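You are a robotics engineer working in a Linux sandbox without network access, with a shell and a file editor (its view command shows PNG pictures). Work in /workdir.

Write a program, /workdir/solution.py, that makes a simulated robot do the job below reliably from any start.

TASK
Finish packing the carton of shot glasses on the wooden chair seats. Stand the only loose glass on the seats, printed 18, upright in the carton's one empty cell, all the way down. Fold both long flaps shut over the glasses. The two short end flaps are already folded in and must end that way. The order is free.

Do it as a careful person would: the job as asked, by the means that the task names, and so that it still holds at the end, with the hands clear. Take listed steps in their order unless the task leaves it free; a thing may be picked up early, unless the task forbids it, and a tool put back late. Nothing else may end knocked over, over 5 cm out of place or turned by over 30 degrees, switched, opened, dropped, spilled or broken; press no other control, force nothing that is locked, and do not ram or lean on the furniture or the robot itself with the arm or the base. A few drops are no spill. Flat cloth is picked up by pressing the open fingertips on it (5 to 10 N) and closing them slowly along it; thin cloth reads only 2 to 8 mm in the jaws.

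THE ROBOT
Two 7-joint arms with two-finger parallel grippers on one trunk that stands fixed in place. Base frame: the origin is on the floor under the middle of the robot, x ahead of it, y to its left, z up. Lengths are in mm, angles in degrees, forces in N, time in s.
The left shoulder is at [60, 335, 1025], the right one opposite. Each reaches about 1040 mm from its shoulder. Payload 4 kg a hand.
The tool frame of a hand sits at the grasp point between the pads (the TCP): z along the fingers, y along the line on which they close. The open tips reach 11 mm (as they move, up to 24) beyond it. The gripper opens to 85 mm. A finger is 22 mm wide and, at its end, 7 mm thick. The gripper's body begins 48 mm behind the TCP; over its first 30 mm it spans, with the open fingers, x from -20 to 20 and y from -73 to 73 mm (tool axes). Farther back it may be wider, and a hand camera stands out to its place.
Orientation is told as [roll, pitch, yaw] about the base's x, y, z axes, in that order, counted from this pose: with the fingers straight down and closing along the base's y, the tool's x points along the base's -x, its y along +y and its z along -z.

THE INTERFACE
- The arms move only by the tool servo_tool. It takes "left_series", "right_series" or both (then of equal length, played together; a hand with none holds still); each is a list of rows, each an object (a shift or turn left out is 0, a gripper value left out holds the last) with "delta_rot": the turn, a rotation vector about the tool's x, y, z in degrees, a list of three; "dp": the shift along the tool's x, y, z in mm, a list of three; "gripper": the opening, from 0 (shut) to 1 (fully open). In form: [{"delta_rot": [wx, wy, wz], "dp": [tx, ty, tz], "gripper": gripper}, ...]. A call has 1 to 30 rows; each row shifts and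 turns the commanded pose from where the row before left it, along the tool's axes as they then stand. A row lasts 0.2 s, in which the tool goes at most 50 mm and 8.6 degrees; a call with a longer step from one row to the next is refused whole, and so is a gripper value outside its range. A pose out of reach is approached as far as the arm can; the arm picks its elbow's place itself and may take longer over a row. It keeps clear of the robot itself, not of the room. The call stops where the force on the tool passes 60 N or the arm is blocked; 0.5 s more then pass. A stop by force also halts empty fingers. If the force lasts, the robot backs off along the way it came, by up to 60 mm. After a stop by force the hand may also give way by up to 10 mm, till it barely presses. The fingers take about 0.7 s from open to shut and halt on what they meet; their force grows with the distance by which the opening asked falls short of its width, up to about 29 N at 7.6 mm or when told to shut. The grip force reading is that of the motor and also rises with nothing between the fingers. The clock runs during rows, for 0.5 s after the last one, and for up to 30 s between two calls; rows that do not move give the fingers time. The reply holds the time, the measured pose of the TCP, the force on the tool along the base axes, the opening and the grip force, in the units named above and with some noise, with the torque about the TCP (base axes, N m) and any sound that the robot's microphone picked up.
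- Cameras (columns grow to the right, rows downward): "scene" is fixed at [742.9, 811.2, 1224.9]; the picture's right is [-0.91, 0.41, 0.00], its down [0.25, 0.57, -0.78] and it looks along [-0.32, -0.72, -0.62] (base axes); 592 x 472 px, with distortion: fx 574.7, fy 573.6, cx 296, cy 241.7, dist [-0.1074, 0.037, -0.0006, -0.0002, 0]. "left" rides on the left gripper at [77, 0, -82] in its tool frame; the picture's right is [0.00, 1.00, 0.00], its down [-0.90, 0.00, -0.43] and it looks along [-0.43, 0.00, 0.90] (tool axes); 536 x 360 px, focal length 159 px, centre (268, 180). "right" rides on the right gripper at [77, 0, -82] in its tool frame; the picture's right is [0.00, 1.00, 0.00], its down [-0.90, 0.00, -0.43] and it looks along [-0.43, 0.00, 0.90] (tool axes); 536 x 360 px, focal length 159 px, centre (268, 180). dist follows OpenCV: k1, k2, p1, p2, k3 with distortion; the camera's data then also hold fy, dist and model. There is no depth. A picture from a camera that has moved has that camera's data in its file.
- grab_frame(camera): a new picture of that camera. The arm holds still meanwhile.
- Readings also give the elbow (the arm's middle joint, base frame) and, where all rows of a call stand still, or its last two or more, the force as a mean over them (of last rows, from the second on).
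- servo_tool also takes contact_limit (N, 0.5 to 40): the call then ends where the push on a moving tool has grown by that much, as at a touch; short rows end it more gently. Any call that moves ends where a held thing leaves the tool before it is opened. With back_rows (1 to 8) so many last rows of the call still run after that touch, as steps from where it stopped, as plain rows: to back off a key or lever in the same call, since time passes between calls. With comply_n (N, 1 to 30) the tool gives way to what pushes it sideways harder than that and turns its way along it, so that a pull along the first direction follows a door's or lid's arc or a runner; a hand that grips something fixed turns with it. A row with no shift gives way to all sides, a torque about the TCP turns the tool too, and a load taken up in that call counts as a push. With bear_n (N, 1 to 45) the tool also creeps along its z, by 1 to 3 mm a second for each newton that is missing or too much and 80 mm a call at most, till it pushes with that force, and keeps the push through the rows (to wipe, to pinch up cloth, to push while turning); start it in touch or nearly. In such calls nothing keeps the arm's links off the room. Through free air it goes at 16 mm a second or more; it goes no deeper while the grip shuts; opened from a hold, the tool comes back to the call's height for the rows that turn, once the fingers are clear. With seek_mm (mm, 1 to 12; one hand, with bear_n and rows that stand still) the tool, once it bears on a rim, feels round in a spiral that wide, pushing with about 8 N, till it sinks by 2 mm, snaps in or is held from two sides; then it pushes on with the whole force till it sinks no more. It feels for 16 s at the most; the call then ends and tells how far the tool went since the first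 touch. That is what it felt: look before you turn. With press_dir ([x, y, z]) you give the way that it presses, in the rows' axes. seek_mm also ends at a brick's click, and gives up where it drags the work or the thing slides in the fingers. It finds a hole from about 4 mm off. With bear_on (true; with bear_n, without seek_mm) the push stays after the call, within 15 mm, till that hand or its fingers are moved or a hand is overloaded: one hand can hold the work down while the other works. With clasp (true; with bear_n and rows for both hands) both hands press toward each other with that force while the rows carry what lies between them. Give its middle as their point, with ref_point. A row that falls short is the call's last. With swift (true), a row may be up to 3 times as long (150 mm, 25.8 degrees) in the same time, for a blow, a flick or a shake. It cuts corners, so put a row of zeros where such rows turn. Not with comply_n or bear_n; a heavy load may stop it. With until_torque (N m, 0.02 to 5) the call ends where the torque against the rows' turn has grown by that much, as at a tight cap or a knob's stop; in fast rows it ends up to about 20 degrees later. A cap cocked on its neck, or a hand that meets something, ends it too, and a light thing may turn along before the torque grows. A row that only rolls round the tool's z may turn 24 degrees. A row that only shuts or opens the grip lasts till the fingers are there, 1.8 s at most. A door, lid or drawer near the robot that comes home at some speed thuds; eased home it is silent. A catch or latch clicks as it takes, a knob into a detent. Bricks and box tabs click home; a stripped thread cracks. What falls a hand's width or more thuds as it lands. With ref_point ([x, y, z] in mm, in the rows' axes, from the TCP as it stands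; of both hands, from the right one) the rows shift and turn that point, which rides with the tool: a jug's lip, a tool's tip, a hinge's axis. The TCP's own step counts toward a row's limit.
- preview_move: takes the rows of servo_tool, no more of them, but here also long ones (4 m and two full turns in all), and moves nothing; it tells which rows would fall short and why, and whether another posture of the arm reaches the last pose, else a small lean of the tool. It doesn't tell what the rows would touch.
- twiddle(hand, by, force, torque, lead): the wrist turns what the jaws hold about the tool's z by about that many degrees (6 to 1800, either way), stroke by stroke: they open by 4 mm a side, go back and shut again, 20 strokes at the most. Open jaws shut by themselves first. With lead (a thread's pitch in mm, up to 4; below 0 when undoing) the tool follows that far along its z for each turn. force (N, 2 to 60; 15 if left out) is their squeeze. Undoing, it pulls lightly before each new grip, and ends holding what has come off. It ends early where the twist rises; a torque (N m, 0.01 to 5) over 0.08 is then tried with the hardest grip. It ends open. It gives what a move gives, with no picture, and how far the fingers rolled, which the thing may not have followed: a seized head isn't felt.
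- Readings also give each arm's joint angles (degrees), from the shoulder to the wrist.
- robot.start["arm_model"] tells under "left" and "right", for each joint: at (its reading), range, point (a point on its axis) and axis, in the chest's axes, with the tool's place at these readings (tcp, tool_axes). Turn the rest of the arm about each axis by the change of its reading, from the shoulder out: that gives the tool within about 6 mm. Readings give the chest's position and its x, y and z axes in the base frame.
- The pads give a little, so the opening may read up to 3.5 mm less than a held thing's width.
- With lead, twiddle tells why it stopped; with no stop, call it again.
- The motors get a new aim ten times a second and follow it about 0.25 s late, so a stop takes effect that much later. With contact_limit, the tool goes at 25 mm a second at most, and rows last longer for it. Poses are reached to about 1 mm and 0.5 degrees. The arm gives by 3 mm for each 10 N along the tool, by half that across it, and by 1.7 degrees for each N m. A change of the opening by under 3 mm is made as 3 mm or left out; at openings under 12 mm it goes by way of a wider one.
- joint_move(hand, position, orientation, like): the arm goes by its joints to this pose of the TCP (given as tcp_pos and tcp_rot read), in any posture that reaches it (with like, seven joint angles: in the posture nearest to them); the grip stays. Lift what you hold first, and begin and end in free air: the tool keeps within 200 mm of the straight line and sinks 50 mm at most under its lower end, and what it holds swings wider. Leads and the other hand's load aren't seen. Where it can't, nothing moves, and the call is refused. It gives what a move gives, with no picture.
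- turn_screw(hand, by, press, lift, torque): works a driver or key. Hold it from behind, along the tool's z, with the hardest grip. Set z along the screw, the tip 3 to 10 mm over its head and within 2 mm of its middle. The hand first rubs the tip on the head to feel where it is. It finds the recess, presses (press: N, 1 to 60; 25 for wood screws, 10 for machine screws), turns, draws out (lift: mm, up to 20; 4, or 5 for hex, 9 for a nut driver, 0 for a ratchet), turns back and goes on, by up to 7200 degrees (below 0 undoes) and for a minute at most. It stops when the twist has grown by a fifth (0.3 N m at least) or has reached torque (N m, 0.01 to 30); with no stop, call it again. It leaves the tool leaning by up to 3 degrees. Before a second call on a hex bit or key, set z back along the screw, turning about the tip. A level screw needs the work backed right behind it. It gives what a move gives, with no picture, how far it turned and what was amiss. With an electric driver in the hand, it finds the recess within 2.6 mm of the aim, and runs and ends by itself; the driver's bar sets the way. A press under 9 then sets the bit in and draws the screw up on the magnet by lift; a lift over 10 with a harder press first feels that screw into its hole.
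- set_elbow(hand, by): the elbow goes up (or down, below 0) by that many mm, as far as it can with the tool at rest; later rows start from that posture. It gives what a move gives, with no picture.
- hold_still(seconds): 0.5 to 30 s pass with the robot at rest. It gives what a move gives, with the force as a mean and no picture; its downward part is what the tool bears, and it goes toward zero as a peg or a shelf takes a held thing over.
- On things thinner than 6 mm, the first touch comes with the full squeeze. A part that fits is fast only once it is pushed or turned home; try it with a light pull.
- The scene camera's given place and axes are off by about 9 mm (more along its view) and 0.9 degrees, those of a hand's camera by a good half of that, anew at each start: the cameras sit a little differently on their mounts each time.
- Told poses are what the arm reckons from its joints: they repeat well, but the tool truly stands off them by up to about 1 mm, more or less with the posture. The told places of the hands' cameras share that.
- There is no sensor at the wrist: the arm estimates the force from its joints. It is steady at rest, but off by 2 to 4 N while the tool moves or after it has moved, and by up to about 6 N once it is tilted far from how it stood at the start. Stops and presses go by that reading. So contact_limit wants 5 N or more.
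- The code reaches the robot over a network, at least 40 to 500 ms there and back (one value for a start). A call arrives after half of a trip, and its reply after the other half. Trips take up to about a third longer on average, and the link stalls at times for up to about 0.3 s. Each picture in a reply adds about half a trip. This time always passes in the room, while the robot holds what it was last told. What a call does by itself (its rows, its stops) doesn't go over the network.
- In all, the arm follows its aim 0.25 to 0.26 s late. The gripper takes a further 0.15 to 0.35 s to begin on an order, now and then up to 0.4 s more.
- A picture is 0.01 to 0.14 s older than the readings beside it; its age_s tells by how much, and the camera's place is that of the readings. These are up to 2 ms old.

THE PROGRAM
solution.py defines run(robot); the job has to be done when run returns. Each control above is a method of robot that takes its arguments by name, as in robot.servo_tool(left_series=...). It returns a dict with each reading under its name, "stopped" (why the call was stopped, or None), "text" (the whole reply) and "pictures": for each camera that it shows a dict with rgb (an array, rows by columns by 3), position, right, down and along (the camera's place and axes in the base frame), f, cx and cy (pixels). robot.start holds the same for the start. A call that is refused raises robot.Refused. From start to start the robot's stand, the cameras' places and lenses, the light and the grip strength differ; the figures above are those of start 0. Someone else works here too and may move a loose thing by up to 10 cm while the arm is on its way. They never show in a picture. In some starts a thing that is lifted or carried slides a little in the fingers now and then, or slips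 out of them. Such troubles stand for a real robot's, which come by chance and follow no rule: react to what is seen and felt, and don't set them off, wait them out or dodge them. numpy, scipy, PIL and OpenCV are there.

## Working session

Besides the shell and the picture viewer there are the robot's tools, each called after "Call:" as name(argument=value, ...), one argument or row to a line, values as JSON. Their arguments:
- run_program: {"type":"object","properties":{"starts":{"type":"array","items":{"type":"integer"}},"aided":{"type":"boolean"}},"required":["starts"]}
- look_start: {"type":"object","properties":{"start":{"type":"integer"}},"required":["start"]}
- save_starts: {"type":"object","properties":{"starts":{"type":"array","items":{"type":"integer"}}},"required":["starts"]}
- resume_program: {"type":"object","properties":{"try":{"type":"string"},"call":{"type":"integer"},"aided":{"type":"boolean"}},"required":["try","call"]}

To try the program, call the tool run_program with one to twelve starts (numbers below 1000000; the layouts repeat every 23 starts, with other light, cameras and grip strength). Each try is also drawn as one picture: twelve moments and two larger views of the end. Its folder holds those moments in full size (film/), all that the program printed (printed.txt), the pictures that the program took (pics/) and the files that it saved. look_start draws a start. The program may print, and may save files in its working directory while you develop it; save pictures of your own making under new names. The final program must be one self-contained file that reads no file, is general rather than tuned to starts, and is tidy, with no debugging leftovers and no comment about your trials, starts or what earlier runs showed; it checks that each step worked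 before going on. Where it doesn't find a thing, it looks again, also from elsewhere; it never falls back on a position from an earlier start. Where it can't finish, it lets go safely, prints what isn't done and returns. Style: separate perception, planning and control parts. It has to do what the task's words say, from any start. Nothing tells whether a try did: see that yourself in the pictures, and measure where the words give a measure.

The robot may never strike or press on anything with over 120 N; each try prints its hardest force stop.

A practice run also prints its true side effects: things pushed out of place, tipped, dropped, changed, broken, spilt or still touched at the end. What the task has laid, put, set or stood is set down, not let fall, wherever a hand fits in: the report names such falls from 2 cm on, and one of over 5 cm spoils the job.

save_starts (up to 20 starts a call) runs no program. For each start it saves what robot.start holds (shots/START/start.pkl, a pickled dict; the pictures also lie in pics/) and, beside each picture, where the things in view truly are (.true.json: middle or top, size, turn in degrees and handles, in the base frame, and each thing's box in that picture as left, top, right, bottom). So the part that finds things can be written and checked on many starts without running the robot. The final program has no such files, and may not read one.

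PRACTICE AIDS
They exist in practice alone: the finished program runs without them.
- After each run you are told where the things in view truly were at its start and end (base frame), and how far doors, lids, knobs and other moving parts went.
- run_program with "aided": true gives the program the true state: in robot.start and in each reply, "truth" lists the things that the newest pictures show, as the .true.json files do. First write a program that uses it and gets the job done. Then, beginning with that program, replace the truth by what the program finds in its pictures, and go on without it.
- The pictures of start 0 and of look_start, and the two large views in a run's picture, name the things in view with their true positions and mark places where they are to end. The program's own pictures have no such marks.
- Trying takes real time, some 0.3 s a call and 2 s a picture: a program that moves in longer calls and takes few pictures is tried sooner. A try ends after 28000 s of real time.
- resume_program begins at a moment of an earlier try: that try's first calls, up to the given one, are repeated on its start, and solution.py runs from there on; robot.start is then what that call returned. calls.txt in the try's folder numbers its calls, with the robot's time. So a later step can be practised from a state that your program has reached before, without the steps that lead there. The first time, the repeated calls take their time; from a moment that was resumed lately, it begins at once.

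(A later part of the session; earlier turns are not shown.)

Call:
resume_program(
  try="013_start1",
  call=48,
  aided=true,
)

```text
start 1: the program ran to its end; ended at 128 s after 46 calls; force stops 0; side effects: glass was dropped, not set down; picture: runs/014_start1/film.png
truly, at the start (base frame, mm): glass middle [440.0, -200.0, 413.0], turned 180.0 degrees; carton B second row middle cell top [463.0, 120.0, 385.0], turned 180.0 degrees; carton b wide flap middle [490.0, 18.0, 499.0], turned to 112.0 degrees (shut 0.0, open 170.0); carton b narrow flap middle [490.0, 216.0, 483.0], turned to 112.0 degrees (shut 0.0, open 170.0); ring light head middle [602.0, -335.0, 813.0], turned to 0.0 degrees (shut -55.0, open 8.0); right wooden chair middle [610.0, -239.0, 495.0], turned 178.0 degrees; ring light middle [628.0, -309.0, 556.0], turned 180.0 degrees; carton b near dust flap middle [399.0, 120.0, 450.0], turned to -0.0 degrees (shut 0.0, open 125.0); glass middle [463.0, 175.0, 416.0], turned 37.0 degrees; glass middle [408.0, 175.0, 416.0], turned 120.0 degrees; glass middle [518.0, 175.0, 416.0], turned -109.0 degrees; carton b far dust flap middle [581.0, 120.0, 450.0], turned to -0.0 degrees (shut 0.0, open 125.0); glass middle [573.0, 175.0, 416.0], turned 33.0 degrees; divider middle [490.0, 120.0, 413.0], turned 180.0 degrees; ring light power button middle [584.0, -322.0, 406.0], slid to -0.0 (shut 0.0, open 2.0); glass middle [408.0, 120.0, 416.0], turned -144.0 degrees
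truly, at the end (base frame, mm): glass middle [433.0, -32.0, 406.0], turned -173.0 degrees; carton B second row middle cell top [463.0, 120.0, 385.0], turned 180.0 degrees; carton b wide flap middle [490.0, 18.0, 499.0], turned to 112.0 degrees (shut 0.0, open 170.0); carton b narrow flap middle [490.0, 216.0, 483.0], turned to 112.0 degrees (shut 0.0, open 170.0); ring light head middle [602.0, -335.0, 813.0], turned to 0.1 degrees (shut -55.0, open 8.0); carton b near dust flap middle [399.0, 120.0, 450.0], turned to -0.0 degrees (shut 0.0, open 125.0); glass middle [408.0, 175.0, 416.0], turned 120.0 degrees; glass middle [408.0, 65.0, 416.0], turned -18.0 degrees; glass middle [463.0, 175.0, 416.0], turned 37.0 degrees; glass middle [463.0, 65.0, 416.0], turned -173.0 degrees; glass middle [518.0, 175.0, 416.0], turned -109.0 degrees; glass middle [518.0, 65.0, 416.0], turned -115.0 degrees; right wooden chair middle [610.0, -239.0, 495.0], turned 178.0 degrees; smallest bag pack middle [683.0, 325.0, 438.0]; glass middle [408.0, 120.0, 416.0], turned -144.0 degrees; ring light middle [628.0, -309.0, 556.0], turned 180.0 degrees
truly, parts that move: carton b wide flap turns from 0 (shut) to 170 (open) degrees: 112 at the start, 112 to 112 on the way, 112 at the end; carton b narrow flap turns from 0 (shut) to 170 (open) degrees: 112 at the start, 112 to 112 on the way, 112 at the end; ring light head turns from -55 (shut) to 8 (open) degrees: 0 at the start, 0 to 0.1 on the way, 0.1 at the end; carton b near dust flap turns from 0 (shut) to 125 (open) degrees: -0 at the start, -0 to -0 on the way, -0 at the end; carton b far dust flap turns from 0 (shut) to 125 (open) degrees: -0 at the start, -0 to -0 on the way, -0 at the end; ring light power button slides from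 0 (shut) to 2 (open) mm: -0 at the start, -0 to -0 on the way, -0 at the end
The glass slipped out (stopped in row 4 (right hand): the held thing left the tool; the commanded pose is now the measured one); looking for it.
The glass slipped out (stopped in row 12 (right hand): the held thing left the tool; the commanded pose is now the measured one); looking for it.
Stopped: no glass was found standing on the seats.
Not done: the glass is not in its cell; the long flaps are not both shut.
```

```bash
cd /workdir && ls && ls runs && cat runs/014_start1/printed.txt && cat runs/014_start1/calls.txt | tail -70
```

```text
__pycache__
build.sh
dev
dev_v1
mont.py
pics
rep.py
runs
shots
show.py
solution.py
start0
summ.py
v
003_start2
004_start2
005_start2
006_start0
006_start1
006_start3
006_start4
006_start5
006_start6
006_start7
006_start8
007_start1
008_start23
008_start24
008_start25
008_start26
008_start27
008_start28
008_start29
008_start30
008_start31
008_start32
009_start0
009_start2
009_start24
009_start3
009_start4
009_start5
010_start0
010_start1
010_start2
011_start33
011_start34
011_start35
011_start36
011_start37
011_start38
011_start39
011_start40
011_start41
011_start42
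011_start43
011_start44
012_start0
012_start1
012_start2
013_start0
013_start1
013_start10
013_start11
013_start12
013_start3
013_start4
013_start5
013_start6
013_start7
013_start8
013_start9
014_start1
The glass slipped out (stopped in row 4 (right hand): the held thing left the tool; the commanded pose is now the measured one); looking for it.
The glass slipped out (stopped in row 12 (right hand): the held thing left the tool; the commanded pose is now the measured one); looking for it.
Stopped: no glass was found standing on the seats.
Not done: the glass is not in its cell; the long flaps are not both shut.
25 34.8 s servo_tool
26 34.9 s grab_frame
27 37.5 s servo_tool
28 37.6 s grab_frame
29 39.3 s servo_tool
30 43.3 s servo_tool
31 44.5 s servo_tool
32 47.1 s hold_still
33 48.5 s servo_tool
34 50.6 s servo_tool
35 50.7 s grab_frame
36 52.6 s servo_tool
37 52.7 s grab_frame
38 54.4 s servo_tool
39 54.5 s grab_frame
40 56.2 s servo_tool
41 56.3 s grab_frame
42 57.6 s servo_tool
43 57.7 s grab_frame
44 59.6 s servo_tool
45 59.7 s grab_frame
46 61.9 s servo_tool
47 62.1 s grab_frame
48 63.2 s hold_still
49 64.4 s hold_still
50 64.5 s grab_frame
51 64.7 s grab_frame
52 68.8 s servo_tool
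53 72.4 s servo_tool
54 72.5 s grab_frame
55 75.8 s servo_tool
56 76.0 s grab_frame
57 78.2 s servo_tool
58 78.3 s grab_frame
59 80.8 s servo_tool
60 80.9 s grab_frame
61 82.6 s servo_tool
62 82.8 s grab_frame
63 84.4 s servo_tool
64 84.5 s grab_frame
65 88.0 s servo_tool
66 88.1 s grab_frame
67 91.3 s servo_tool
68 92.1 s servo_tool
69 92.2 s grab_frame
70 94.9 s servo_tool
71 95.1 s grab_frame
72 96.7 s servo_tool
73 98.1 s servo_tool
74 99.7 s servo_tool
75 101.8 s hold_still
76 101.9 s grab_frame
77 103.0 s servo_tool
78 103.1 s grab_frame
79 105.7 s servo_tool
80 105.8 s grab_frame
81 107.7 s servo_tool
82 110.6 s servo_tool
83 112.2 s servo_tool
84 114.3 s hold_still
85 116.4 s servo_tool
86 116.5 s grab_frame
87 119.0 s servo_tool
88 119.1 s grab_frame
89 121.1 s servo_tool
90 121.2 s grab_frame
91 123.8 s servo_tool
92 123.9 s grab_frame
93 126.6 s servo_tool
94 127.7 s servo_tool
```

```bash
cd /workdir && cat dev/p0_head.py dev/p3_plan.py dev/p4_ctrl.py
```

```text
"""Stand the loose shot glass in the carton's empty cell, then fold both long flaps shut.

Lengths are in mm and angles in degrees, in the robot's base frame unless said otherwise.
The parts are: geometry, perception, planning, control, and the job that joins them.
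"""
from dataclasses import dataclass

import cv2
import numpy as np
from scipy.optimize import least_squares
from scipy.spatial.transform import Rotation

# Sizes of the product. The carton's frame has its origin in the middle of its open top,
# x along the long flaps' hinges and z up.
GLASS_HEIGHT = 62.0
RIM_RADIUS = 24.7           # to the middle of the glass's wall
RIM_LINE_Z = -1.0           # the rim shows as a dark line this far from the glass's top
HALF_LENGTH, HALF_WIDTH, CARTON_HEIGHT = 112.0, 84.5, 69.0
CELL_PITCH = 55.0
DIVIDER_Z, PACKED_RIM_Z = -10.0, -4.0
END_FLAP_X = 71.0           # free edge of a folded end flap
HINGE_Y, HINGE_Z = 83.5, 1.0
WIDE_FLAP, NARROW_FLAP = 100.0, 66.5
OPEN_CELLS = [(i * CELL_PITCH, j * CELL_PITCH) for i in (-0.5, 0.5) for j in (-1, 0, 1)]

UP = np.array([0.0, 0.0, 1.0])


class JobError(Exception):
    """A step failed."""


class Stopped(JobError):
    """The robot ended a move early, could not reach its end, or lost what it held."""


# ======================================================================================
# Geometry
# ======================================================================================

def tool_axes(roll=0.0, pitch=0.0, yaw=0.0):
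    """The tool's axes (as columns) at an orientation given as the robot tells it."""
    turn = Rotation.from_euler("xyz", [roll, pitch, yaw], degrees=True).as_matrix()
    return turn @ np.diag([-1.0, 1.0, -1.0])


def yaw_axes(yaw):
    return Rotation.from_euler("z", yaw, degrees=True).as_matrix()


def at_height(point, z):
    return np.array([point[0], point[1], z])


def apart(a, b):
    """Level distance between two points."""
    return float(np.hypot(a[0] - b[0], a[1] - b[1]))


@dataclass(frozen=True)
class Carton:
    top: np.ndarray
    yaw: float

    def to_base(self, local):
        return self.top + np.asarray(local, float) @ yaw_axes(self.yaw).T

    def to_local(self, point):
        return (np.asarray(point, float) - self.top) @ yaw_axes(self.yaw)

    @property
    def seat_z(self):
        return self.top[2] - CARTON_HEIGHT


@dataclass(frozen=True)
class Flap:
    side: int               # +1 on the carton's left, -1 on its right
    width: float
    angle: float            # 0 is shut, 90 upright

    def point(self, along, radius, angle=None):
        """A point of the flap in the carton's frame, `radius` away from the hinge."""
        a = np.radians(self.angle if angle is None else angle)
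        return np.array([along, self.side * (HINGE_Y - radius * np.cos(a)),
                         HINGE_Z + radius * np.sin(a)])


# ======================================================================================
# Planning
# ======================================================================================

FULL_OPENING = 85.0
HOLD, LET_GO, OVER_RIM = 25.0, 56.0, 44.0       # openings asked for at the glass
GRIP_DEPTH = 10.0           # the fingertips lie this far under the rim
HAND_HALF_WIDTH = 73.0
WRIST_LENGTH = 310.0        # from the TCP back to where the forearm begins
LANE_X = -45.0
HOVER = 35.0                # over the grasp, the open fingers pass above a standing glass
DIAGONAL = -45.0            # only across a cell's corners do the fingers clear the other glasses
MAX_SETTLE = 18.0           # the most that the glass may sink in its cell once it is let go


def tip_reach(opening):
    """How far the fingertips stand beyond the TCP; they advance as they close."""
    return float(np.interp(opening, [0, 28, 51, 64, 85], [24.0, 23.6, 20.8, 18.0, 11.0]))


HOLD_REACH = tip_reach(2 * RIM_RADIUS)
RIM_UNDER_TCP = HOLD_REACH - GRIP_DEPTH


def pose_at(carton, local, yaw=0.0, roll=0.0, pitch=0.0):
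    """A pose of the TCP given in the carton's frame."""
    return carton.to_base(local), tool_axes(roll, pitch, carton.yaw + yaw)


def rest_pose(carton, side):
    """High up on the hand's own side, clear of the carton and of the other hand's work."""
    return pose_at(carton, [-80, side * 240, 300])


def survey_poses(carton):
    """Views of the open carton. The turns and leans show how the camera sits on the hand;
    the first three look straight into the cells."""
    return [pose_at(carton, [40, 0, 160]),
            pose_at(carton, [10, -25, 135], DIAGONAL),
            pose_at(carton, [-10, -65, 145], -100),
            pose_at(carton, [-10, -10, 145], DIAGONAL, pitch=20),
            pose_at(carton, [-20, -10, 155], DIAGONAL, roll=22),
            pose_at(carton, [20, -50, 170], DIAGONAL, pitch=-18)]


def glass_lookouts(carton):
    """Views that between them cover the seats within the right hand's reach."""
    return [pose_at(carton, [-30, -205, 150], DIAGONAL),
            pose_at(carton, [-90, -290, 150]),
            pose_at(carton, [30, -170, 150]),
            pose_at(carton, [-20, -40, 220])]


def carton_lookouts():
    """Views over the space in front of the robot, for when the carton doesn't show."""
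    return [(np.array([x, y, 760.0]), tool_axes()) for x, y in ((480, -100), (480, 50), (400, -200))]


def flap_reach(flap):
    """How far the flap stands out from the carton's middle line, and how high."""
    _, y, z = flap.point(0, flap.width)
    return max(abs(y), HALF_WIDTH) if flap.angle > 90 else HALF_WIDTH, z


def lane(carton, flaps):
    """The spot on the seat, beside the right flap, where the hand goes up and down. Farther
    out it stays low, under whatever leans over the seat."""
    out = flap_reach(flaps[-1])[0] + HAND_HALF_WIDTH + 20
    return carton.to_base([LANE_X, -out, -CARTON_HEIGHT])


def grasp_pose(carton, rim, height=0.0):
    """The pose that takes a glass standing on the seat, or is that high above it. Beyond the
    lane the hand leans back, so that the forearm stays off the lamp at the back of the seat."""
    beyond = carton.to_local(rim)[0] - LANE_X - 3
    lean = np.degrees(np.arcsin(np.clip(beyond / WRIST_LENGTH, 0.0, 0.45)))
    axes = tool_axes(pitch=-lean, yaw=carton.yaw)
    top = at_height(rim, carton.seat_z + GLASS_HEIGHT)
    return top - RIM_UNDER_TCP * axes[:, 2] + height * UP, axes


def carry_height(carton, flaps):
    """The TCP's height at which a held glass clears the flaps."""
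    highest = max(flap_reach(flap)[1] for flap in flaps.values())
    return carton.top[2] + highest + 20 + GLASS_HEIGHT + RIM_UNDER_TCP


def fold_path(carton, flap):
    """Poses that take the shut fingertips down behind a flap and round its hinge till it is
    nearly shut. The last is just over the shut flap."""
    radius = flap.width - 18
    reach = tip_reach(0)

    def behind(angle):
        return flap.point(0, radius, angle) + [0, flap.side * 8 * np.sin(np.radians(angle)), reach + 2]

    out, high = flap_reach(flap)
    if flap.angle > 70:
        start = np.array([0, flap.side * (out + 35), max(high - 18, 8) + reach])
        angles = np.linspace(90, 6, 8)
    else:
        angles = np.linspace(flap.angle + 25, 6, 6)
        start = behind(angles[0])
    over = at_height(start, flap.width + reach + 20)
    return [pose_at(carton, point) for point in [over, start, *map(behind, angles)]]


# ======================================================================================
# Control
# ======================================================================================

ROW_TIME = 0.2
MAX_ROWS = 30
TOUCH_FORCE = 7.0


class Hand:
    """Moves one hand through poses of the base frame. The robot takes steps from the pose
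    that it was last told, so that pose is kept track of here."""

    def __init__(self, robot, name):
        self.robot, self.name = robot, name
        self.reading = robot.start
        self.aim = self.position, self.axes

    @property
    def position(self):
        return np.array(self.reading[self.name + "_tcp_pos"], float)

    @property
    def axes(self):
        return tool_axes(*self.reading[self.name + "_tcp_rot"])

    @property
    def opening(self):
        return self.reading[self.name + "_opening"]

    @property
    def tip_z(self):
        return self.position[2] - tip_reach(self.opening)

    @property
    def lean(self):
        return np.degrees(np.arccos(min(1.0, -self.axes[2, 2])))

    def picture(self):
        return self.robot.grab_frame(camera=self.name)["pictures"][self.name]

    def miss(self, pose):
        """By how many mm and degrees the hand is off the pose."""
        turn = Rotation.from_matrix(pose[1].T @ self.axes).magnitude()
        return np.linalg.norm(self.position - pose[0]), np.degrees(turn)

    def _rows(self, poses, speed):
        """Rows through the poses, each with the pose that it leads to."""
        position, axes = self.aim
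        for goal, goal_axes in poses:
            turn = Rotation.from_matrix(axes.T @ goal_axes).as_rotvec(degrees=True)
            count = int(max(1, np.ceil(np.linalg.norm(goal - position) / (speed * ROW_TIME)),
                            np.ceil(np.linalg.norm(turn) / 7.5)))
            shift = (goal - position) / count
            step = Rotation.from_rotvec(turn / count, degrees=True).as_matrix()
            for _ in range(count):
                row = {"dp": (axes.T @ shift).tolist(), "delta_rot": (turn / count).tolist()}
                position, axes = position + shift, axes @ step
                yield row, (position, axes)

    def _send(self, rows, goal, **options):
        """Play the rows. True if they ran to their end and the hand is at the goal."""
        self.reading = self.robot.servo_tool(**{self.name + "_series": rows}, **options)
        distance, turn = self.miss(goal)
        arrived = not self.reading["stopped"] and distance < 2.5 and turn < 1.0
        trust = 0.3 if arrived else 1.0
        off = Rotation.from_matrix(goal[1].T @ self.axes).as_rotvec()
        self.aim = (goal[0] + trust * (self.position - goal[0]),
                    goal[1] @ Rotation.from_rotvec(trust * off).as_matrix())
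        return arrived

    def follow(self, poses, speed, opening=None, **options):
        """Go through the poses. True unless the robot stopped the move."""
        steps = list(self._rows(poses, speed))
        if opening is not None:
            steps[0][0]["gripper"] = opening / FULL_OPENING
        for first in range(0, len(steps), MAX_ROWS):
            rows, goals = zip(*steps[first:first + MAX_ROWS])
            self._send(list(rows), goals[-1], **options)
            if self.reading["stopped"]:
                return False
        return True

    def move(self, *poses, speed=180.0, opening=None, within=3.0):
        """Go through the poses in free air, and end `within` so many mm of the last."""
        for _ in range(3):
            if not self.follow(poses, speed, opening):
                raise Stopped(self.reading["stopped"])
            distance, turn = self.miss(poses[-1])
            if distance < within and turn < within / 2:
                return
            poses = poses[-1:]
        raise Stopped(f"the {self.name} hand stays {distance:.0f} mm short of its pose")

    def move_to_height(self, z, speed=120.0, opening=None):
        self.move((at_height(self.aim[0], z), self.aim[1]), speed=speed, opening=opening)

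    def feel_down(self, pose, expected_z, speed=20.0):
        """Go gently down to the pose and stop at a touch. A stop above `expected_z` counts
        only if it comes twice at one height, since the force reading is noisy."""
        stopped_at = np.inf
        for _ in range(6):
            if self.follow([pose], speed, contact_limit=TOUCH_FORCE):
                return
            if self.position[2] < expected_z or stopped_at - self.position[2] < 1.5:
                return
            stopped_at = self.position[2]
            self.follow([(self.aim[0] + 3 * UP, self.aim[1])], speed)

    def set_opening(self, opening):
        self._send([{"gripper": opening / FULL_OPENING}], self.aim)
```

```bash
cd /workdir && cat dev/p5_job.py
```

```text
# ======================================================================================
# The job
# ======================================================================================

class Packing:
    def __init__(self, robot):
        self.robot = robot
        self.right, self.left = Hand(robot, "right"), Hand(robot, "left")
        self.mount = np.zeros(6)
        self.carton = self.flaps = self.cell = None
        self.to_do = ["the glass is not in its cell", "the long flaps are not both shut"]

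    def look(self):
        return View(self.right.picture(), self.mount)

    def look_from(self, pose):
        self.right.move(pose, within=15.0)
        return self.look()

    # ---- The carton

    def spot_carton(self):
        """Find the carton roughly, from where the hands are or else from elsewhere."""
        found = [search_carton(View(self.robot.start["pictures"][name])) for name in ("right", "left")]
        lookouts = carton_lookouts()
        while max(score for _, score in found) < 0.55:
            if not lookouts:
                raise JobError("the open carton was not found")
            found.append(search_carton(self.look_from(lookouts.pop(0))))
        self.carton = max(found, key=lambda match: match[1])[0]

    def survey(self):
        """Measure the carton, its flaps, its empty cell and the camera's mount."""
        self.left.move(rest_pose(self.carton, +1), within=15.0)
        for _ in range(3):
            views = [self.look_from(survey_poses(self.carton)[0])]
            carton, score = search_carton(views[0])
            if score < 0.5:
                continue
            views += [self.look_from(pose) for pose in survey_poses(carton)[1:]]
            self.carton, mount, share = fit_carton(views, carton, calibrate=True)
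            views = [View(view.picture, mount) for view in views]
            self.cell = find_empty_cell(views[:3], self.carton)
            if share > 0.55 and self.cell is not None:
                self.mount = mount
                self.flaps = find_flaps(views, self.carton)
                return
        raise JobError("the carton's empty cell could not be made out")

    def track_carton(self, view):
        """Bring the carton's place up to date. False if the view doesn't show it well."""
        guess, score = match_carton(view, self.carton.top, 120, [self.carton.top[2]],
                                    self.carton.yaw + np.arange(-24, 25, 3))
        if score < 0.35:
            return False
        carton, _, share = fit_carton([view], guess)
        if share < 0.35:
            return False
        if apart(carton.top, self.carton.top) > 2.5 or abs(carton.yaw - self.carton.yaw) > 1.5:
            self.carton = carton
        return True

    # ---- The glass

    @property
    def holding(self):
        return abs(self.right.opening - 2 * RIM_RADIUS) < 5 and self.right.reading["right_gripper_force"] > 5

    @property
    def grasp_z(self):
        return self.carton.seat_z + GLASS_HEIGHT + RIM_UNDER_TCP

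    @property
    def is_over_carton(self):
        return self.carton.to_local(self.right.position)[1] > -HALF_WIDTH - HAND_HALF_WIDTH

    def over_seat(self, point, z):
        return at_height(point, z), tool_axes(yaw=self.carton.yaw)

    def leave_seat(self, z, speed=180.0):
        """From low over the seat, go to the lane and up it to that height."""
        hand, spot = self.right, lane(self.carton, self.flaps)
        low = max(hand.position[2], self.grasp_z + (20 if self.holding else 30))
        hand.move((at_height(hand.aim[0], low), hand.aim[1]), self.over_seat(spot, low),
                  self.over_seat(spot, z), speed=speed, within=6.0)

    def seek_glass(self):
        """Find the loose glass from high up, and come down the lane to its height."""
        hand, spot = self.right, lane(self.carton, self.flaps)
        high = self.carton.top[2] + 150
        if hand.position[2] < high - 40:
            self.leave_seat(high)
        for pose in glass_lookouts(self.carton):
            rim = find_loose_glass(self.look_from(pose), self.carton, spot, 380)
            if rim is not None:
                hand.move(self.over_seat(spot, high), self.over_seat(spot, self.grasp_z + HOVER),
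                          opening=FULL_OPENING)
                return rim
        raise JobError("no glass was found standing on the seats")

    def grasp(self, rim):
        """Close in on the glass, looking at every step, and take it by its rim. False if it
        was lost from sight or missed."""
        hand = self.right
        hand.move(grasp_pose(self.carton, rim, HOVER), speed=120.0, opening=FULL_OPENING)
        for _ in range(8):
            rim = find_loose_glass(self.look(), self.carton, hand.position, 150)
            if rim is None:
                break
            pose = grasp_pose(self.carton, rim)
            off = apart(pose[0], hand.position)
            if off < 2.5 and hand.position[2] < pose[0][2] + 2:
                hand.set_opening(HOLD)
                if self.holding:
                    return True
                hand.set_opening(FULL_OPENING)
                break
            if off < 8:
                hand.feel_down(pose, pose[0][2])
            else:
                hand.move_to_height(self.grasp_z + HOVER)
                hand.move(grasp_pose(self.carton, rim, HOVER), speed=120.0)
        hand.move_to_height(self.grasp_z + HOVER)
        return False

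    def over_cell(self, z, offset=(0.0, 0.0, 0.0)):
        centre = self.carton.to_base([*self.cell, 0]) - offset
        return at_height(centre, z), tool_axes(yaw=self.carton.yaw + DIAGONAL)

    def carry(self):
        """Take the held glass over the flap to just above its cell."""
        high = carry_height(self.carton, self.flaps)
        self.leave_seat(high, speed=100.0)
        self.right.move(self.over_cell(high), speed=130.0)
        if not self.track_carton(self.look()):
            raise JobError("the carton no longer shows where it was")
        self.right.move(self.over_cell(high), self.over_cell(self.entry_z), speed=100.0)

    @property
    def entry_z(self):
        return self.carton.top[2] + 12 + GLASS_HEIGHT + RIM_UNDER_TCP

    def held_offset(self):
        """Where the held glass's top is, from the TCP; as grasped if it doesn't show."""
        hand = self.right
        expected = hand.position - (RIM_UNDER_TCP - RIM_LINE_Z) * UP
        rim = find_held_rim(self.look(), expected, hand.axes)
        return (expected if rim is None else rim) - RIM_LINE_Z * UP - hand.position

    def insert(self, may_regrasp):
        """Lower the glass into its cell till the fingertips meet the divider, and let go.
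        False if it is still held, because it sits badly in the fingers or meets something."""
        hand = self.right
        bottom_z = self.carton.top[2] + DIVIDER_Z + HOLD_REACH
        for trusted in (2.5, 8.0):
            offset = self.held_offset()
            settle = bottom_z + offset[2] - (self.carton.top[2] + PACKED_RIM_Z)
            if may_regrasp and settle > MAX_SETTLE:
                return False
            offset[:2] *= min(1.0, trusted / max(np.hypot(*offset[:2]), 1e-6))
            hand.move(self.over_cell(self.entry_z - 5, offset), speed=40.0, within=1.5)
            hand.feel_down(self.over_cell(bottom_z - 4, offset), bottom_z + 2.5)
            if not self.holding:
                raise Stopped("the glass left the fingers")
            if hand.position[2] < bottom_z + 8:
                hand.set_opening(LET_GO)
                return True
            hand.move_to_height(self.entry_z, speed=40.0)
        return False

    def set_down(self):
        """Stand the held glass on the seat, in the lane, and let go. Gives its place."""
        hand, spot = self.right, lane(self.carton, self.flaps)
        if self.is_over_carton:
            high = carry_height(self.carton, self.flaps)
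            hand.move_to_height(high, speed=100.0)
            hand.move(self.over_seat(spot, high), speed=130.0)
        axes, low = hand.aim[1], self.grasp_z + 20
        hand.move((at_height(hand.aim[0], max(low, hand.position[2])), axes),
                  (at_height(spot, low), axes), speed=100.0)
        hand.feel_down((at_height(spot, self.grasp_z - 32), axes), self.grasp_z - 30, speed=12.0)
        hand.set_opening(FULL_OPENING)
        hand.move_to_height(self.grasp_z + HOVER, speed=60.0)
        return spot

    def is_seated(self):
        """Feel with the fingertips that the glass's rim is as low as the others'."""
        hand = self.right
        rim_z = self.carton.top[2] + PACKED_RIM_Z
        touch_z = rim_z + tip_reach(OVER_RIM)
        hand.move_to_height(max(hand.position[2], touch_z + 25), speed=40.0)
        hand.move(self.over_cell(touch_z + 25), opening=OVER_RIM)
        hand.set_opening(OVER_RIM)
        hand.feel_down(self.over_cell(touch_z - 5), touch_z + 3, speed=12.0)
        felt = hand.tip_z - rim_z
        hand.move_to_height(self.entry_z + 40)
        return abs(felt) < 3.0

    def pack_glass(self):
        rim, regrasps = None, 2
        for _ in range(8):
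            if rim is None:
                rim = self.seek_glass()
            if not self.grasp(rim):
                rim = None
                continue
            try:
                if self.right.lean < 1.5:
                    self.carry()
                    if self.insert(may_regrasp=regrasps > 0):
                        break
                    regrasps -= 1
                rim = self.set_down()
            except Stopped as stop:
                if self.holding:
                    raise
                print(f"The glass slipped out ({stop}); looking for it.")
                rim = self.after_slip()
        else:
            raise JobError("the glass could not be brought to its cell")
        if not self.is_seated():
            raise JobError("the glass does not stand at the bottom of its cell")

    def after_slip(self):
        """Draw the empty fingers away from the fallen glass. Gives its place if it shows."""
        hand = self.right
        hand.move_to_height(max(hand.position[2], self.grasp_z + HOVER), opening=FULL_OPENING)
        hand.robot.hold_still(seconds=1.5)
        if hand.position[2] > self.carton.top[2] + 110:
            return None
        return find_loose_glass(self.look(), self.carton, hand.position, 150)

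    # ---- The flaps

    def measure_flaps(self):
        views = [self.look_from(pose) for pose in survey_poses(self.carton)[1::-1]]
        self.track_carton(views[-1])
        self.flaps = {side: fit_flap(views, self.carton, side, flap.width)[0]
                      for side, flap in self.flaps.items()}

    def fold(self, hand, flap):
        """Push the flap shut and press it home. True if it was felt lying flat."""
        over, *arc = fold_path(self.carton, flap)
        hand.move(over, opening=0.0)
        hand.move(*arc, speed=60.0)
        shut_z = self.carton.top[2] + HINGE_Z + 1
        touch_z = shut_z + tip_reach(0)
        hand.feel_down((at_height(arc[-1][0], touch_z - 4), arc[-1][1]), touch_z + 2.5, speed=10.0)
        felt = hand.tip_z - shut_z
        hand.move_to_height(over[0][2])
        return felt < 3.0

    def shut_flaps(self):
        self.measure_flaps()
        still_open = [-1, +1]
        for _ in range(3):
            flat = {}
            for side in still_open:
                if side > 0:
                    self.right.move(rest_pose(self.carton, -1), within=15.0)
                flat[side] = self.fold(self.left if side > 0 else self.right, self.flaps[side])
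                if side > 0:
                    self.left.move(rest_pose(self.carton, +1), opening=FULL_OPENING, within=15.0)
            self.right.move_to_height(max(self.right.position[2], self.carton.top[2] + 140),
                                      opening=FULL_OPENING)
            self.measure_flaps()
            still_open = [side for side, flap in self.flaps.items()
                          if flap.angle > 20 or not flat.get(side, True)]
            if not still_open:
                return
        raise JobError("a long flap does not stay shut")

    # ---- The whole

    def do(self):
        self.spot_carton()
        self.survey()
        self.pack_glass()
        self.to_do.pop(0)
        self.shut_flaps()
        self.to_do.pop(0)

    def withdraw(self):
        """Set down what is held and take both hands clear."""
        if self.flaps is None:
            return
        if self.holding:
            self.set_down()
        for side, hand in ((-1, self.right), (+1, self.left)):
            rest = rest_pose(self.carton, side)
            if side < 0 and not self.is_over_carton:
                self.leave_seat(rest[0][2])
            hand.move((at_height(hand.aim[0], rest[0][2]), hand.aim[1]), rest, within=15.0)


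def run(robot):
    job = Packing(robot)
    for step in (job.do, job.withdraw):
        try:
            step()
        except (JobError, robot.Refused) as error:
            print(f"Stopped: {error}.")
    print("Not done: " + "; ".join(job.to_do) + "." if job.to_do
          else "Done: the glass stands in its cell and both long flaps are shut.")
```

```bash
cd /workdir && ls runs/014_start1 runs/014_start1/* | head -80; cat runs/014_start1/trace.txt | cut -c1-260
```

```text
runs/014_start1/calls.txt
runs/014_start1/film.png
runs/014_start1/log.pkl
runs/014_start1/printed.txt
runs/014_start1/solution.py
runs/014_start1/trace.txt

runs/014_start1:
calls.txt
film
film.png
log.pkl
pics
printed.txt
solution.py
trace.txt

runs/014_start1/film:
00_0s.png
01_12s.png
02_24s.png
03_35s.png
04_49s.png
05_60s.png
06_72s.png
07_84s.png
08_97s.png
09_108s.png
10_121s.png
11_128s.png

runs/014_start1/pics:
061_right.json
061_right.png
062_left.json
062_left.png
067_right.json
067_right.png
069_right.json
069_right.png
072_right.json
072_right.png
074_right.json
074_right.png
076_right.json
076_right.png
079_right.json
079_right.png
081_right.json
081_right.png
085_right.json
085_right.png
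087_right.json
087_right.png
094_right.json
094_right.png
096_right.json
096_right.png
098_right.json
098_right.png
106_right.json
106_right.png
108_right.json
108_right.png
111_right.json
111_right.png
113_right.json
113_right.png
1 <module><_run_code<_run_module_as_main 64.4 r [482.0, 53.9, 596.3] [-0.1, 0.3, -99.7] F [0.2, 0.4, 0.6] o 85.1 0.0  []
2 pic <module><_run_code<_run_module_as_main
3 pic <module><_run_code<_run_module_as_main
   = search_carton (Carton(top=array([491.1, 125.7, 456.7]), yaw=np.int64(0)), 0.7306410074234009)
   = search_carton (Carton(top=array([493.7, 129.4, 451.9]), yaw=np.int64(0)), 0.7471294403076172)
4 move<survey 68.8 l [414.4, 370.1, 751.1] [0.0, 0.0, 0.0] F [0.0, -0.8, -0.9] o 85.1 0.1  []
5 move<look_from<survey 72.4 r [533.5, 129.1, 611.2] [-0.1, 0.0, -0.1] F [-0.5, -2.1, 0.4] o 85.1 0.0  []
6 pic look_from<survey
   = search_carton (Carton(top=array([484.4, 119.8, 456.7]), yaw=np.int64(0)), 0.7200098037719727)
7 move<look_from<survey 75.8 r [494.2, 95.7, 592.4] [-0.1, -0.3, -44.8] F [-0.4, -1.0, -0.4] o 85.1 0.0  []
8 pic look_from<survey
9 move<look_from<survey 78.2 r [474.3, 54.5, 601.9] [0.0, 0.1, -100.0] F [0.1, -0.6, -0.9] o 85.1 0.0  []
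10 pic look_from<survey
11 move<look_from<survey 80.8 r [475.1, 109.7, 601.3] [0.0, 19.7, -45.0] F [-1.7, -1.6, -1.5] o 85.1 0.0  []
12 pic look_from<survey
13 move<look_from<survey 82.6 r [464.4, 110.0, 611.7] [21.9, -0.1, -44.7] F [-0.7, 0.6, 0.5] o 85.1 0.1  []
14 pic look_from<survey
15 move<look_from<survey 84.4 r [504.0, 69.8, 625.8] [-0.3, -18.2, -44.9] F [-0.5, -0.9, 0.4] o 85.1 0.1  []
16 pic look_from<survey
   = fit_carton (Carton(top=array([490.8, 119.4, 451.1]), yaw=-0.05973917323962426), array([ 0.1,  0.1, 10.4, -0.3,  0.3, -0.4]), np.float64(0.8178294573643411))
   = find_empty_cell (-27.5, 0.0)
   = find_flaps {-1: Flap(side=-1, width=100.0, angle=111.0), 1: Flap(side=1, width=66.5, angle=109.5)}
17 move<look_from<seek_glass<pack_glass 88.0 r [460.6, -85.2, 600.8] [0.1, -0.1, -45.1] F [-0.2, -0.5, -0.6] o 85.1 0.1  []
18 pic look_from<seek_glass<pack_glass
   = find_loose_glass [445.6 -95.9 443.1]
19 move<seek_glass<pack_glass 91.3 r [445.2, -93.2, 488.9] [-0.1, 0.0, 0.0] F [0.3, -0.6, 0.7] o 85.1 0.0  []
20 move<grasp<pack_glass 92.1 r [445.8, -95.7, 490.3] [-0.1, 0.0, 0.0] F [-1.4, 1.0, 0.3] o 85.1 0.0  []
21 pic grasp<pack_glass
   = find_loose_glass [446.1 -96.2 442.5]
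22 feel_down<grasp<pack_glass 94.9 r [446.6, -95.7, 455.2] [-0.1, 0.0, 0.0] F [-1.3, -0.2, 0.8] o 85.1 0.0  []
23 pic grasp<pack_glass
   = find_loose_glass [445.9 -95.9 443.1]
24 set_opening<grasp<pack_glass 96.7 r [446.4, -95.6, 455.7] [-0.1, 0.0, 0.0] F [-1.5, -0.2, 1.4] o 50.4 23.8  []
25 move<leave_seat<carry<pack_glass 98.1 r [445.6, -92.6, 507.6] [-0.1, -0.1, 0.0] F [0.9, 0.0, -0.1] o 25.6 0.1 stopped in row 4 (right hand): the held thing left the tool; the commanded pose  []
26 move<move_to_height<after_slip<pack_glass 99.7 r [445.9, -92.2, 507.6] [-0.1, 0.0, 0.0] F [1.3, -0.1, 0.4] o 85.1 0.0  []
27 after_slip<pack_glass 101.8 r [445.9, -92.2, 507.6] [-0.1, 0.0, 0.0] F [1.1, 0.1, 0.3] o 85.1 0.0  []
28 pic after_slip<pack_glass
   = find_loose_glass [446.3 -89.8 442.5]
29 move<grasp<pack_glass 103.0 r [446.2, -90.4, 490.3] [-0.1, 0.0, 0.0] F [0.1, -0.8, -0.4] o 85.1 0.0  []
30 pic grasp<pack_glass
   = find_loose_glass [446.  -90.4 442.7]
31 feel_down<grasp<pack_glass 105.7 r [446.2, -89.7, 454.7] [-0.1, 0.0, 0.0] F [0.7, 1.0, -0.7] o 85.1 0.0  []
32 pic grasp<pack_glass
   = find_loose_glass [446.4 -90.3 442.9]
33 set_opening<grasp<pack_glass 107.7 r [446.3, -89.7, 455.2] [0.0, -0.1, 0.0] F [0.0, 0.9, 0.2] o 50.4 23.7  []
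34 move<leave_seat<carry<pack_glass 110.6 r [445.7, -93.7, 626.1] [-0.1, -0.1, 0.0] F [-1.5, 0.4, -0.4] o 25.3 0.0 stopped in row 12 (right hand): the held thing left the tool; the commanded pose ['heard']
35 move<move_to_height<after_slip<pack_glass 112.2 r [445.6, -93.9, 625.9] [-0.1, 0.0, -0.1] F [-1.5, 0.3, -0.5] o 85.1 0.0  []
36 after_slip<pack_glass 114.3 r [445.6, -93.9, 625.9] [-0.1, 0.0, -0.1] F [-1.4, 0.3, -0.6] o 85.1 0.2  []
37 move<look_from<seek_glass<pack_glass 116.4 r [460.4, -85.1, 600.1] [0.1, 0.0, -45.3] F [0.8, -1.1, -0.2] o 85.1 0.2  []
38 pic look_from<seek_glass<pack_glass
   = find_loose_glass None
39 move<look_from<seek_glass<pack_glass 119.0 r [400.9, -170.0, 601.4] [0.0, 0.2, 0.0] F [-0.3, 1.3, 0.6] o 85.1 0.1  []
40 pic look_from<seek_glass<pack_glass
   = find_loose_glass None
41 move<look_from<seek_glass<pack_glass 121.1 r [520.3, -50.2, 600.3] [-0.1, 0.4, 0.1] F [0.3, -1.0, 0.2] o 85.1 0.0  []
42 pic look_from<seek_glass<pack_glass
   = find_loose_glass None
43 move<look_from<seek_glass<pack_glass 123.8 r [470.5, 79.6, 671.3] [0.3, -0.2, 0.0] F [-0.2, 0.0, 0.7] o 85.1 0.0  []
44 pic look_from<seek_glass<pack_glass
   = find_loose_glass None
45 move<withdraw 126.6 r [410.4, -120.8, 751.3] [0.2, -0.2, 0.1] F [-0.4, 0.6, 0.6] o 85.1 0.1  []
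46 move<withdraw 127.7 l [411.2, 359.9, 750.7] [0.1, 0.0, 0.0] F [0.4, 2.0, 0.1] o 85.1 0.0  []
```

```bash
cd /workdir && cat dev/p1_perc.py
```

```text
# ======================================================================================
# Perception
# ======================================================================================

class View:
    """A picture of a hand camera. `mount` corrects the camera's told place: a shift (mm)
    and a rotation vector (degrees), both along the camera's own axes."""

    def __init__(self, picture, mount=None):
        self.picture = picture
        self.rgb = picture["rgb"].astype(np.float32)
        self.shade = np.log(self.rgb @ np.float32([0.3, 0.55, 0.15]) + 12.0)
        self.mount = np.zeros(6) if mount is None else mount

    def camera(self, mount=None):
        """The camera's position and the matrix that takes rays to pixels."""
        mount = self.mount if mount is None else mount
        pic = self.picture
        axes = np.column_stack([pic["right"], pic["down"], pic["along"]])
        position = pic["position"] + axes @ mount[:3]
        axes = axes @ Rotation.from_rotvec(mount[3:], degrees=True).as_matrix()
        lens = np.array([[pic["f"], 0, pic["cx"] - 0.5], [0, pic["f"], pic["cy"] - 0.5], [0, 0, 1]])
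        return position, lens @ axes.T

    def project(self, points, mount=None):
        position, matrix = self.camera(mount)
        rays = (np.asarray(points, float) - position) @ matrix.T
        return rays[..., :2] / np.maximum(rays[..., 2:], 1.0)

    def mm_per_pixel(self, point):
        position, matrix = self.camera()
        return max(float(matrix[2] @ (point - position)), 1.0) / self.picture["f"]

    @staticmethod
    def sample(image, pixels):
        """Values of the image at the pixels; NaN outside of it."""
        grid = np.asarray(pixels, np.float32).reshape(-1, pixels.shape[-2], 2)
        values = cv2.remap(image, grid, None, cv2.INTER_CUBIC,
                           borderMode=cv2.BORDER_CONSTANT, borderValue=(np.nan,) * 3)
        return values.reshape(pixels.shape[:-1] + image.shape[2:])

    def from_above(self, image, centre, yaw, half, pitch):
        """The image laid on the level plane through `centre`, and a function that takes
        (row, column) of the result to the base frame. Rows run along the turned x."""
        axes = yaw_axes(yaw) * pitch
        count = int(half / pitch)
        corner = centre - count * (axes[:, 0] + axes[:, 1])
        position, matrix = self.camera()
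        warp = matrix @ np.column_stack([axes[:, 1], axes[:, 0], corner - position])
        plan = cv2.warpPerspective(image, warp, (2 * count + 1,) * 2,
                                   flags=cv2.INTER_LINEAR | cv2.WARP_INVERSE_MAP,
                                   borderMode=cv2.BORDER_CONSTANT, borderValue=(np.nan,) * 3)
        return plan, lambda row, col: corner + row * axes[:, 0] + col * axes[:, 1]


def measure_lines(view, strokes, sign, reach):
    """Seek thin lines, light (sign +1) or dark (-1), up to `reach` pixels beside short
    strokes, each given as a row of points. Gives, for each stroke, the pixel where its
    middle is seen, the normal there and the line's contrast."""
    pixels = view.project(strokes)
    middle = pixels[:, pixels.shape[1] // 2]
    tangent = pixels[:, -1] - pixels[:, 0]
    normal = tangent[:, ::-1] * [1, -1] / np.maximum(np.linalg.norm(tangent, axis=1), 1e-6)[:, None]
    step = 0.2
    side = int(round(max(1.9, 2.2 / view.mm_per_pixel(strokes.mean(axis=(0, 1)))) / step))
    offsets = np.arange(-int(reach / step) - side, int(reach / step) + side + 1) * step
    across = pixels[:, :, None] + offsets[:, None] * normal[:, None, None]
    profile = np.nan_to_num(sign * view.sample(view.shade, across).mean(axis=1), nan=9.0)
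    before, on, after = profile[:, :-2 * side], profile[:, side:-side], profile[:, 2 * side:]
    contrast = np.where(on < 9.0, on - np.maximum(before, after), -1.0)
    best = np.argmax(np.where(contrast > 0, 2 * on - before - after, contrast), axis=1)
    seen = middle + offsets[side:-side][best][:, None] * normal
    return seen, normal, contrast[np.arange(len(best)), best]


# ---- The carton ----------------------------------------------------------------------

def carton_pattern(pitch):
    """The open top as seen from above: light end flaps and divider over a dark inside."""
    x, y = np.meshgrid(np.arange(-int(108 / pitch), int(108 / pitch) + 1) * pitch,
                       np.arange(-int(66 / pitch), int(66 / pitch) + 1) * pitch, indexing="ij")
    to_wall = np.minimum(np.abs((x + CELL_PITCH / 2) % CELL_PITCH - CELL_PITCH / 2),
                         np.abs(np.abs(y) - CELL_PITCH / 2))
    inside = 0.8 * np.exp(-(to_wall / 2.5) ** 2)
    return np.where(np.abs(x) > END_FLAP_X, 1.0, inside).astype(np.float32)


def match_carton(view, centre, half, heights, yaws, pitch=2.5):
    """The best match of the carton's top within `half` of `centre`, and its score (to 1)."""
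    def fine(image):
        return cv2.GaussianBlur(image, (0, 0), 0.7) - cv2.GaussianBlur(image, (0, 0), 6.0 / pitch)

    pattern = carton_pattern(pitch)
    fine_pattern = fine(pattern)
    grain = np.random.default_rng(0)
    best, best_score = None, -1.0
    for z in heights:
        for yaw in yaws:
            plan, to_base = view.from_above(view.shade, at_height(centre, z), yaw,
                                            half + HALF_LENGTH, pitch)
            unseen = np.isnan(plan)
            plan[unseen] = view.shade.mean() + 0.2 * grain.standard_normal(unseen.sum())
            score = (cv2.matchTemplate(plan, pattern, cv2.TM_CCOEFF_NORMED)
                     + cv2.matchTemplate(fine(plan), fine_pattern, cv2.TM_CCOEFF_NORMED)) / 2
            row, col = np.unravel_index(np.argmax(score), score.shape)
            if score[row, col] > best_score:
                best_score = float(score[row, col])
                best = Carton(to_base(row + len(pattern) // 2, col + pattern.shape[1] // 2), yaw)
    return best, best_score


def search_carton(view):
    """Seek the carton all around under the camera."""
    camera = view.camera()[0]
    heights = camera[2] - np.geomspace(170, 520, 20)
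    rough, _ = match_carton(view, camera + [60, 0, 0], 400, heights, np.arange(-32, 33, 8), 4.0)
    return match_carton(view, rough.top, 40, rough.top[2] + np.arange(-24, 25, 6),
                        rough.yaw + np.arange(-6, 7, 2))


def divider_strokes():
    """Short pieces of the divider's top edges, in the carton's frame."""
    run = np.linspace(-5.0, 5.0, 7)
    strokes = []
    for x in (-CELL_PITCH, 0.0, CELL_PITCH):
        for y in (-66, -55, -44, -11, 0, 11, 44, 55, 66):
            strokes.append([(x, y + r, DIVIDER_Z) for r in run])
    for y in (-CELL_PITCH / 2, CELL_PITCH / 2):
        for x in (-44, -33, -22, -11, 11, 22, 33, 44):
            strokes.append([(x + r, y, DIVIDER_Z) for r in run])
    return np.array(strokes)


def fit_carton(views, guess, calibrate=False):
    """Fit the divider to its edges in the views. With `calibrate`, the camera's mount and
    the carton's height are fitted too, which takes views at several turns of the wrist.
    Gives the carton, the mount and the share of the edges that agree."""
    strokes = divider_strokes()
    middles = strokes[:, strokes.shape[1] // 2]
    spread = np.array([50, 50, 50, 10, 5, 5, 5, 0.6, 0.6, 0.6])
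    free = np.arange(10) if calibrate else np.array([0, 1, 3])
    first = np.r_[guess.top, guess.yaw, views[0].mount]

    def unpack(values):
        state = first.copy()
        state[free] = values
        return Carton(state[:3], float(state[3])), state[4:]

    def misses(values):
        carton, mount = unpack(values)
        return np.concatenate([
            ((view.project(carton.to_base(middles[good]), mount) - seen[good]) * normal[good]).sum(axis=1)
            for view, (seen, normal, good) in zip(views, found)])

    values = first[free]
    cartons = [match_carton(v, guess.top, 15, [guess.top[2]], [guess.yaw], 1.5)[0] for v in views]
    mount = views[0].mount
    for reach in (4.0, 2.5, 1.6):
        found = []
        for view, carton in zip(views, cartons):
            seen, normal, contrast = measure_lines(View(view.picture, mount),
                                                   carton.to_base(strokes), +1, reach)
            found.append((seen, normal, contrast > 0.06))
        values = least_squares(lambda v: np.r_[misses(v), (v - first[free]) / spread[free]],
                               values, loss="soft_l1", f_scale=0.5).x
        carton, mount = unpack(values)
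        cartons = [carton] * len(views)
    return carton, mount, np.sum(np.abs(misses(values)) < 1.0) / (len(strokes) * len(views))


# ---- Glasses -------------------------------------------------------------------------

def rim_strokes(count=36):
    angle = (np.arange(count)[:, None] + np.linspace(-0.5, 0.5, 5)) * 2 * np.pi / count
    return RIM_RADIUS * np.stack([np.cos(angle), np.sin(angle), 0 * angle], axis=-1)


def rim_map(view, centre, half, pitch):
    """For each place around `centre`, how fully a thin dark ring of the rim's size shows
    at that height (0 to 1), and the function that takes the map to the base frame."""
    margin = RIM_RADIUS + 8
    plan, to_base = view.from_above(view.shade, centre, 0.0, half + margin, pitch)
    side = max(2.2, 2.0 * view.mm_per_pixel(centre))
    size = plan.shape[::-1]

    def shifted(angle, radius):
        move = np.float32([[1, 0, radius * np.sin(angle) / pitch], [0, 1, radius * np.cos(angle) / pitch]])
        return cv2.warpAffine(plan, move, size, flags=cv2.INTER_LINEAR | cv2.WARP_INVERSE_MAP,
                              borderMode=cv2.BORDER_CONSTANT, borderValue=np.nan)

    angles = np.linspace(0, 2 * np.pi, 36, endpoint=False)
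    score = np.zeros_like(plan)
    for angle in angles:
        beside = np.minimum(shifted(angle, RIM_RADIUS - side), shifted(angle, RIM_RADIUS + side))
        score += np.clip(np.nan_to_num(beside - shifted(angle, RIM_RADIUS)) / 0.04, 0, 1)
    return score / len(angles), to_base


def fit_rim(views, guess, spread):
    """Fit the middle of a level rim, `spread` telling how far it may lie from the guess
    along each axis. Gives it and the share of the rim that agrees."""
    strokes = rim_strokes()
    middles = strokes[:, strokes.shape[1] // 2]

    def misses(centre):
        return np.concatenate([
            ((view.project(centre + middles[good]) - seen[good]) * normal[good]).sum(axis=1)
            for view, (seen, normal, good) in zip(views, found)])

    centre = guess
    for reach in (3.0, 2.0, 1.4):
        found = []
        for view in views:
            seen, normal, contrast = measure_lines(view, centre + strokes, -1, reach)
            found.append((seen, normal, contrast > 0.03))
        centre = least_squares(lambda c: np.r_[misses(c), 0.3 * (c - guess) / spread],
                               centre, loss="cauchy", f_scale=0.5).x
    return centre, np.sum(np.abs(misses(centre)) < 0.7) / (len(strokes) * len(views))
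```

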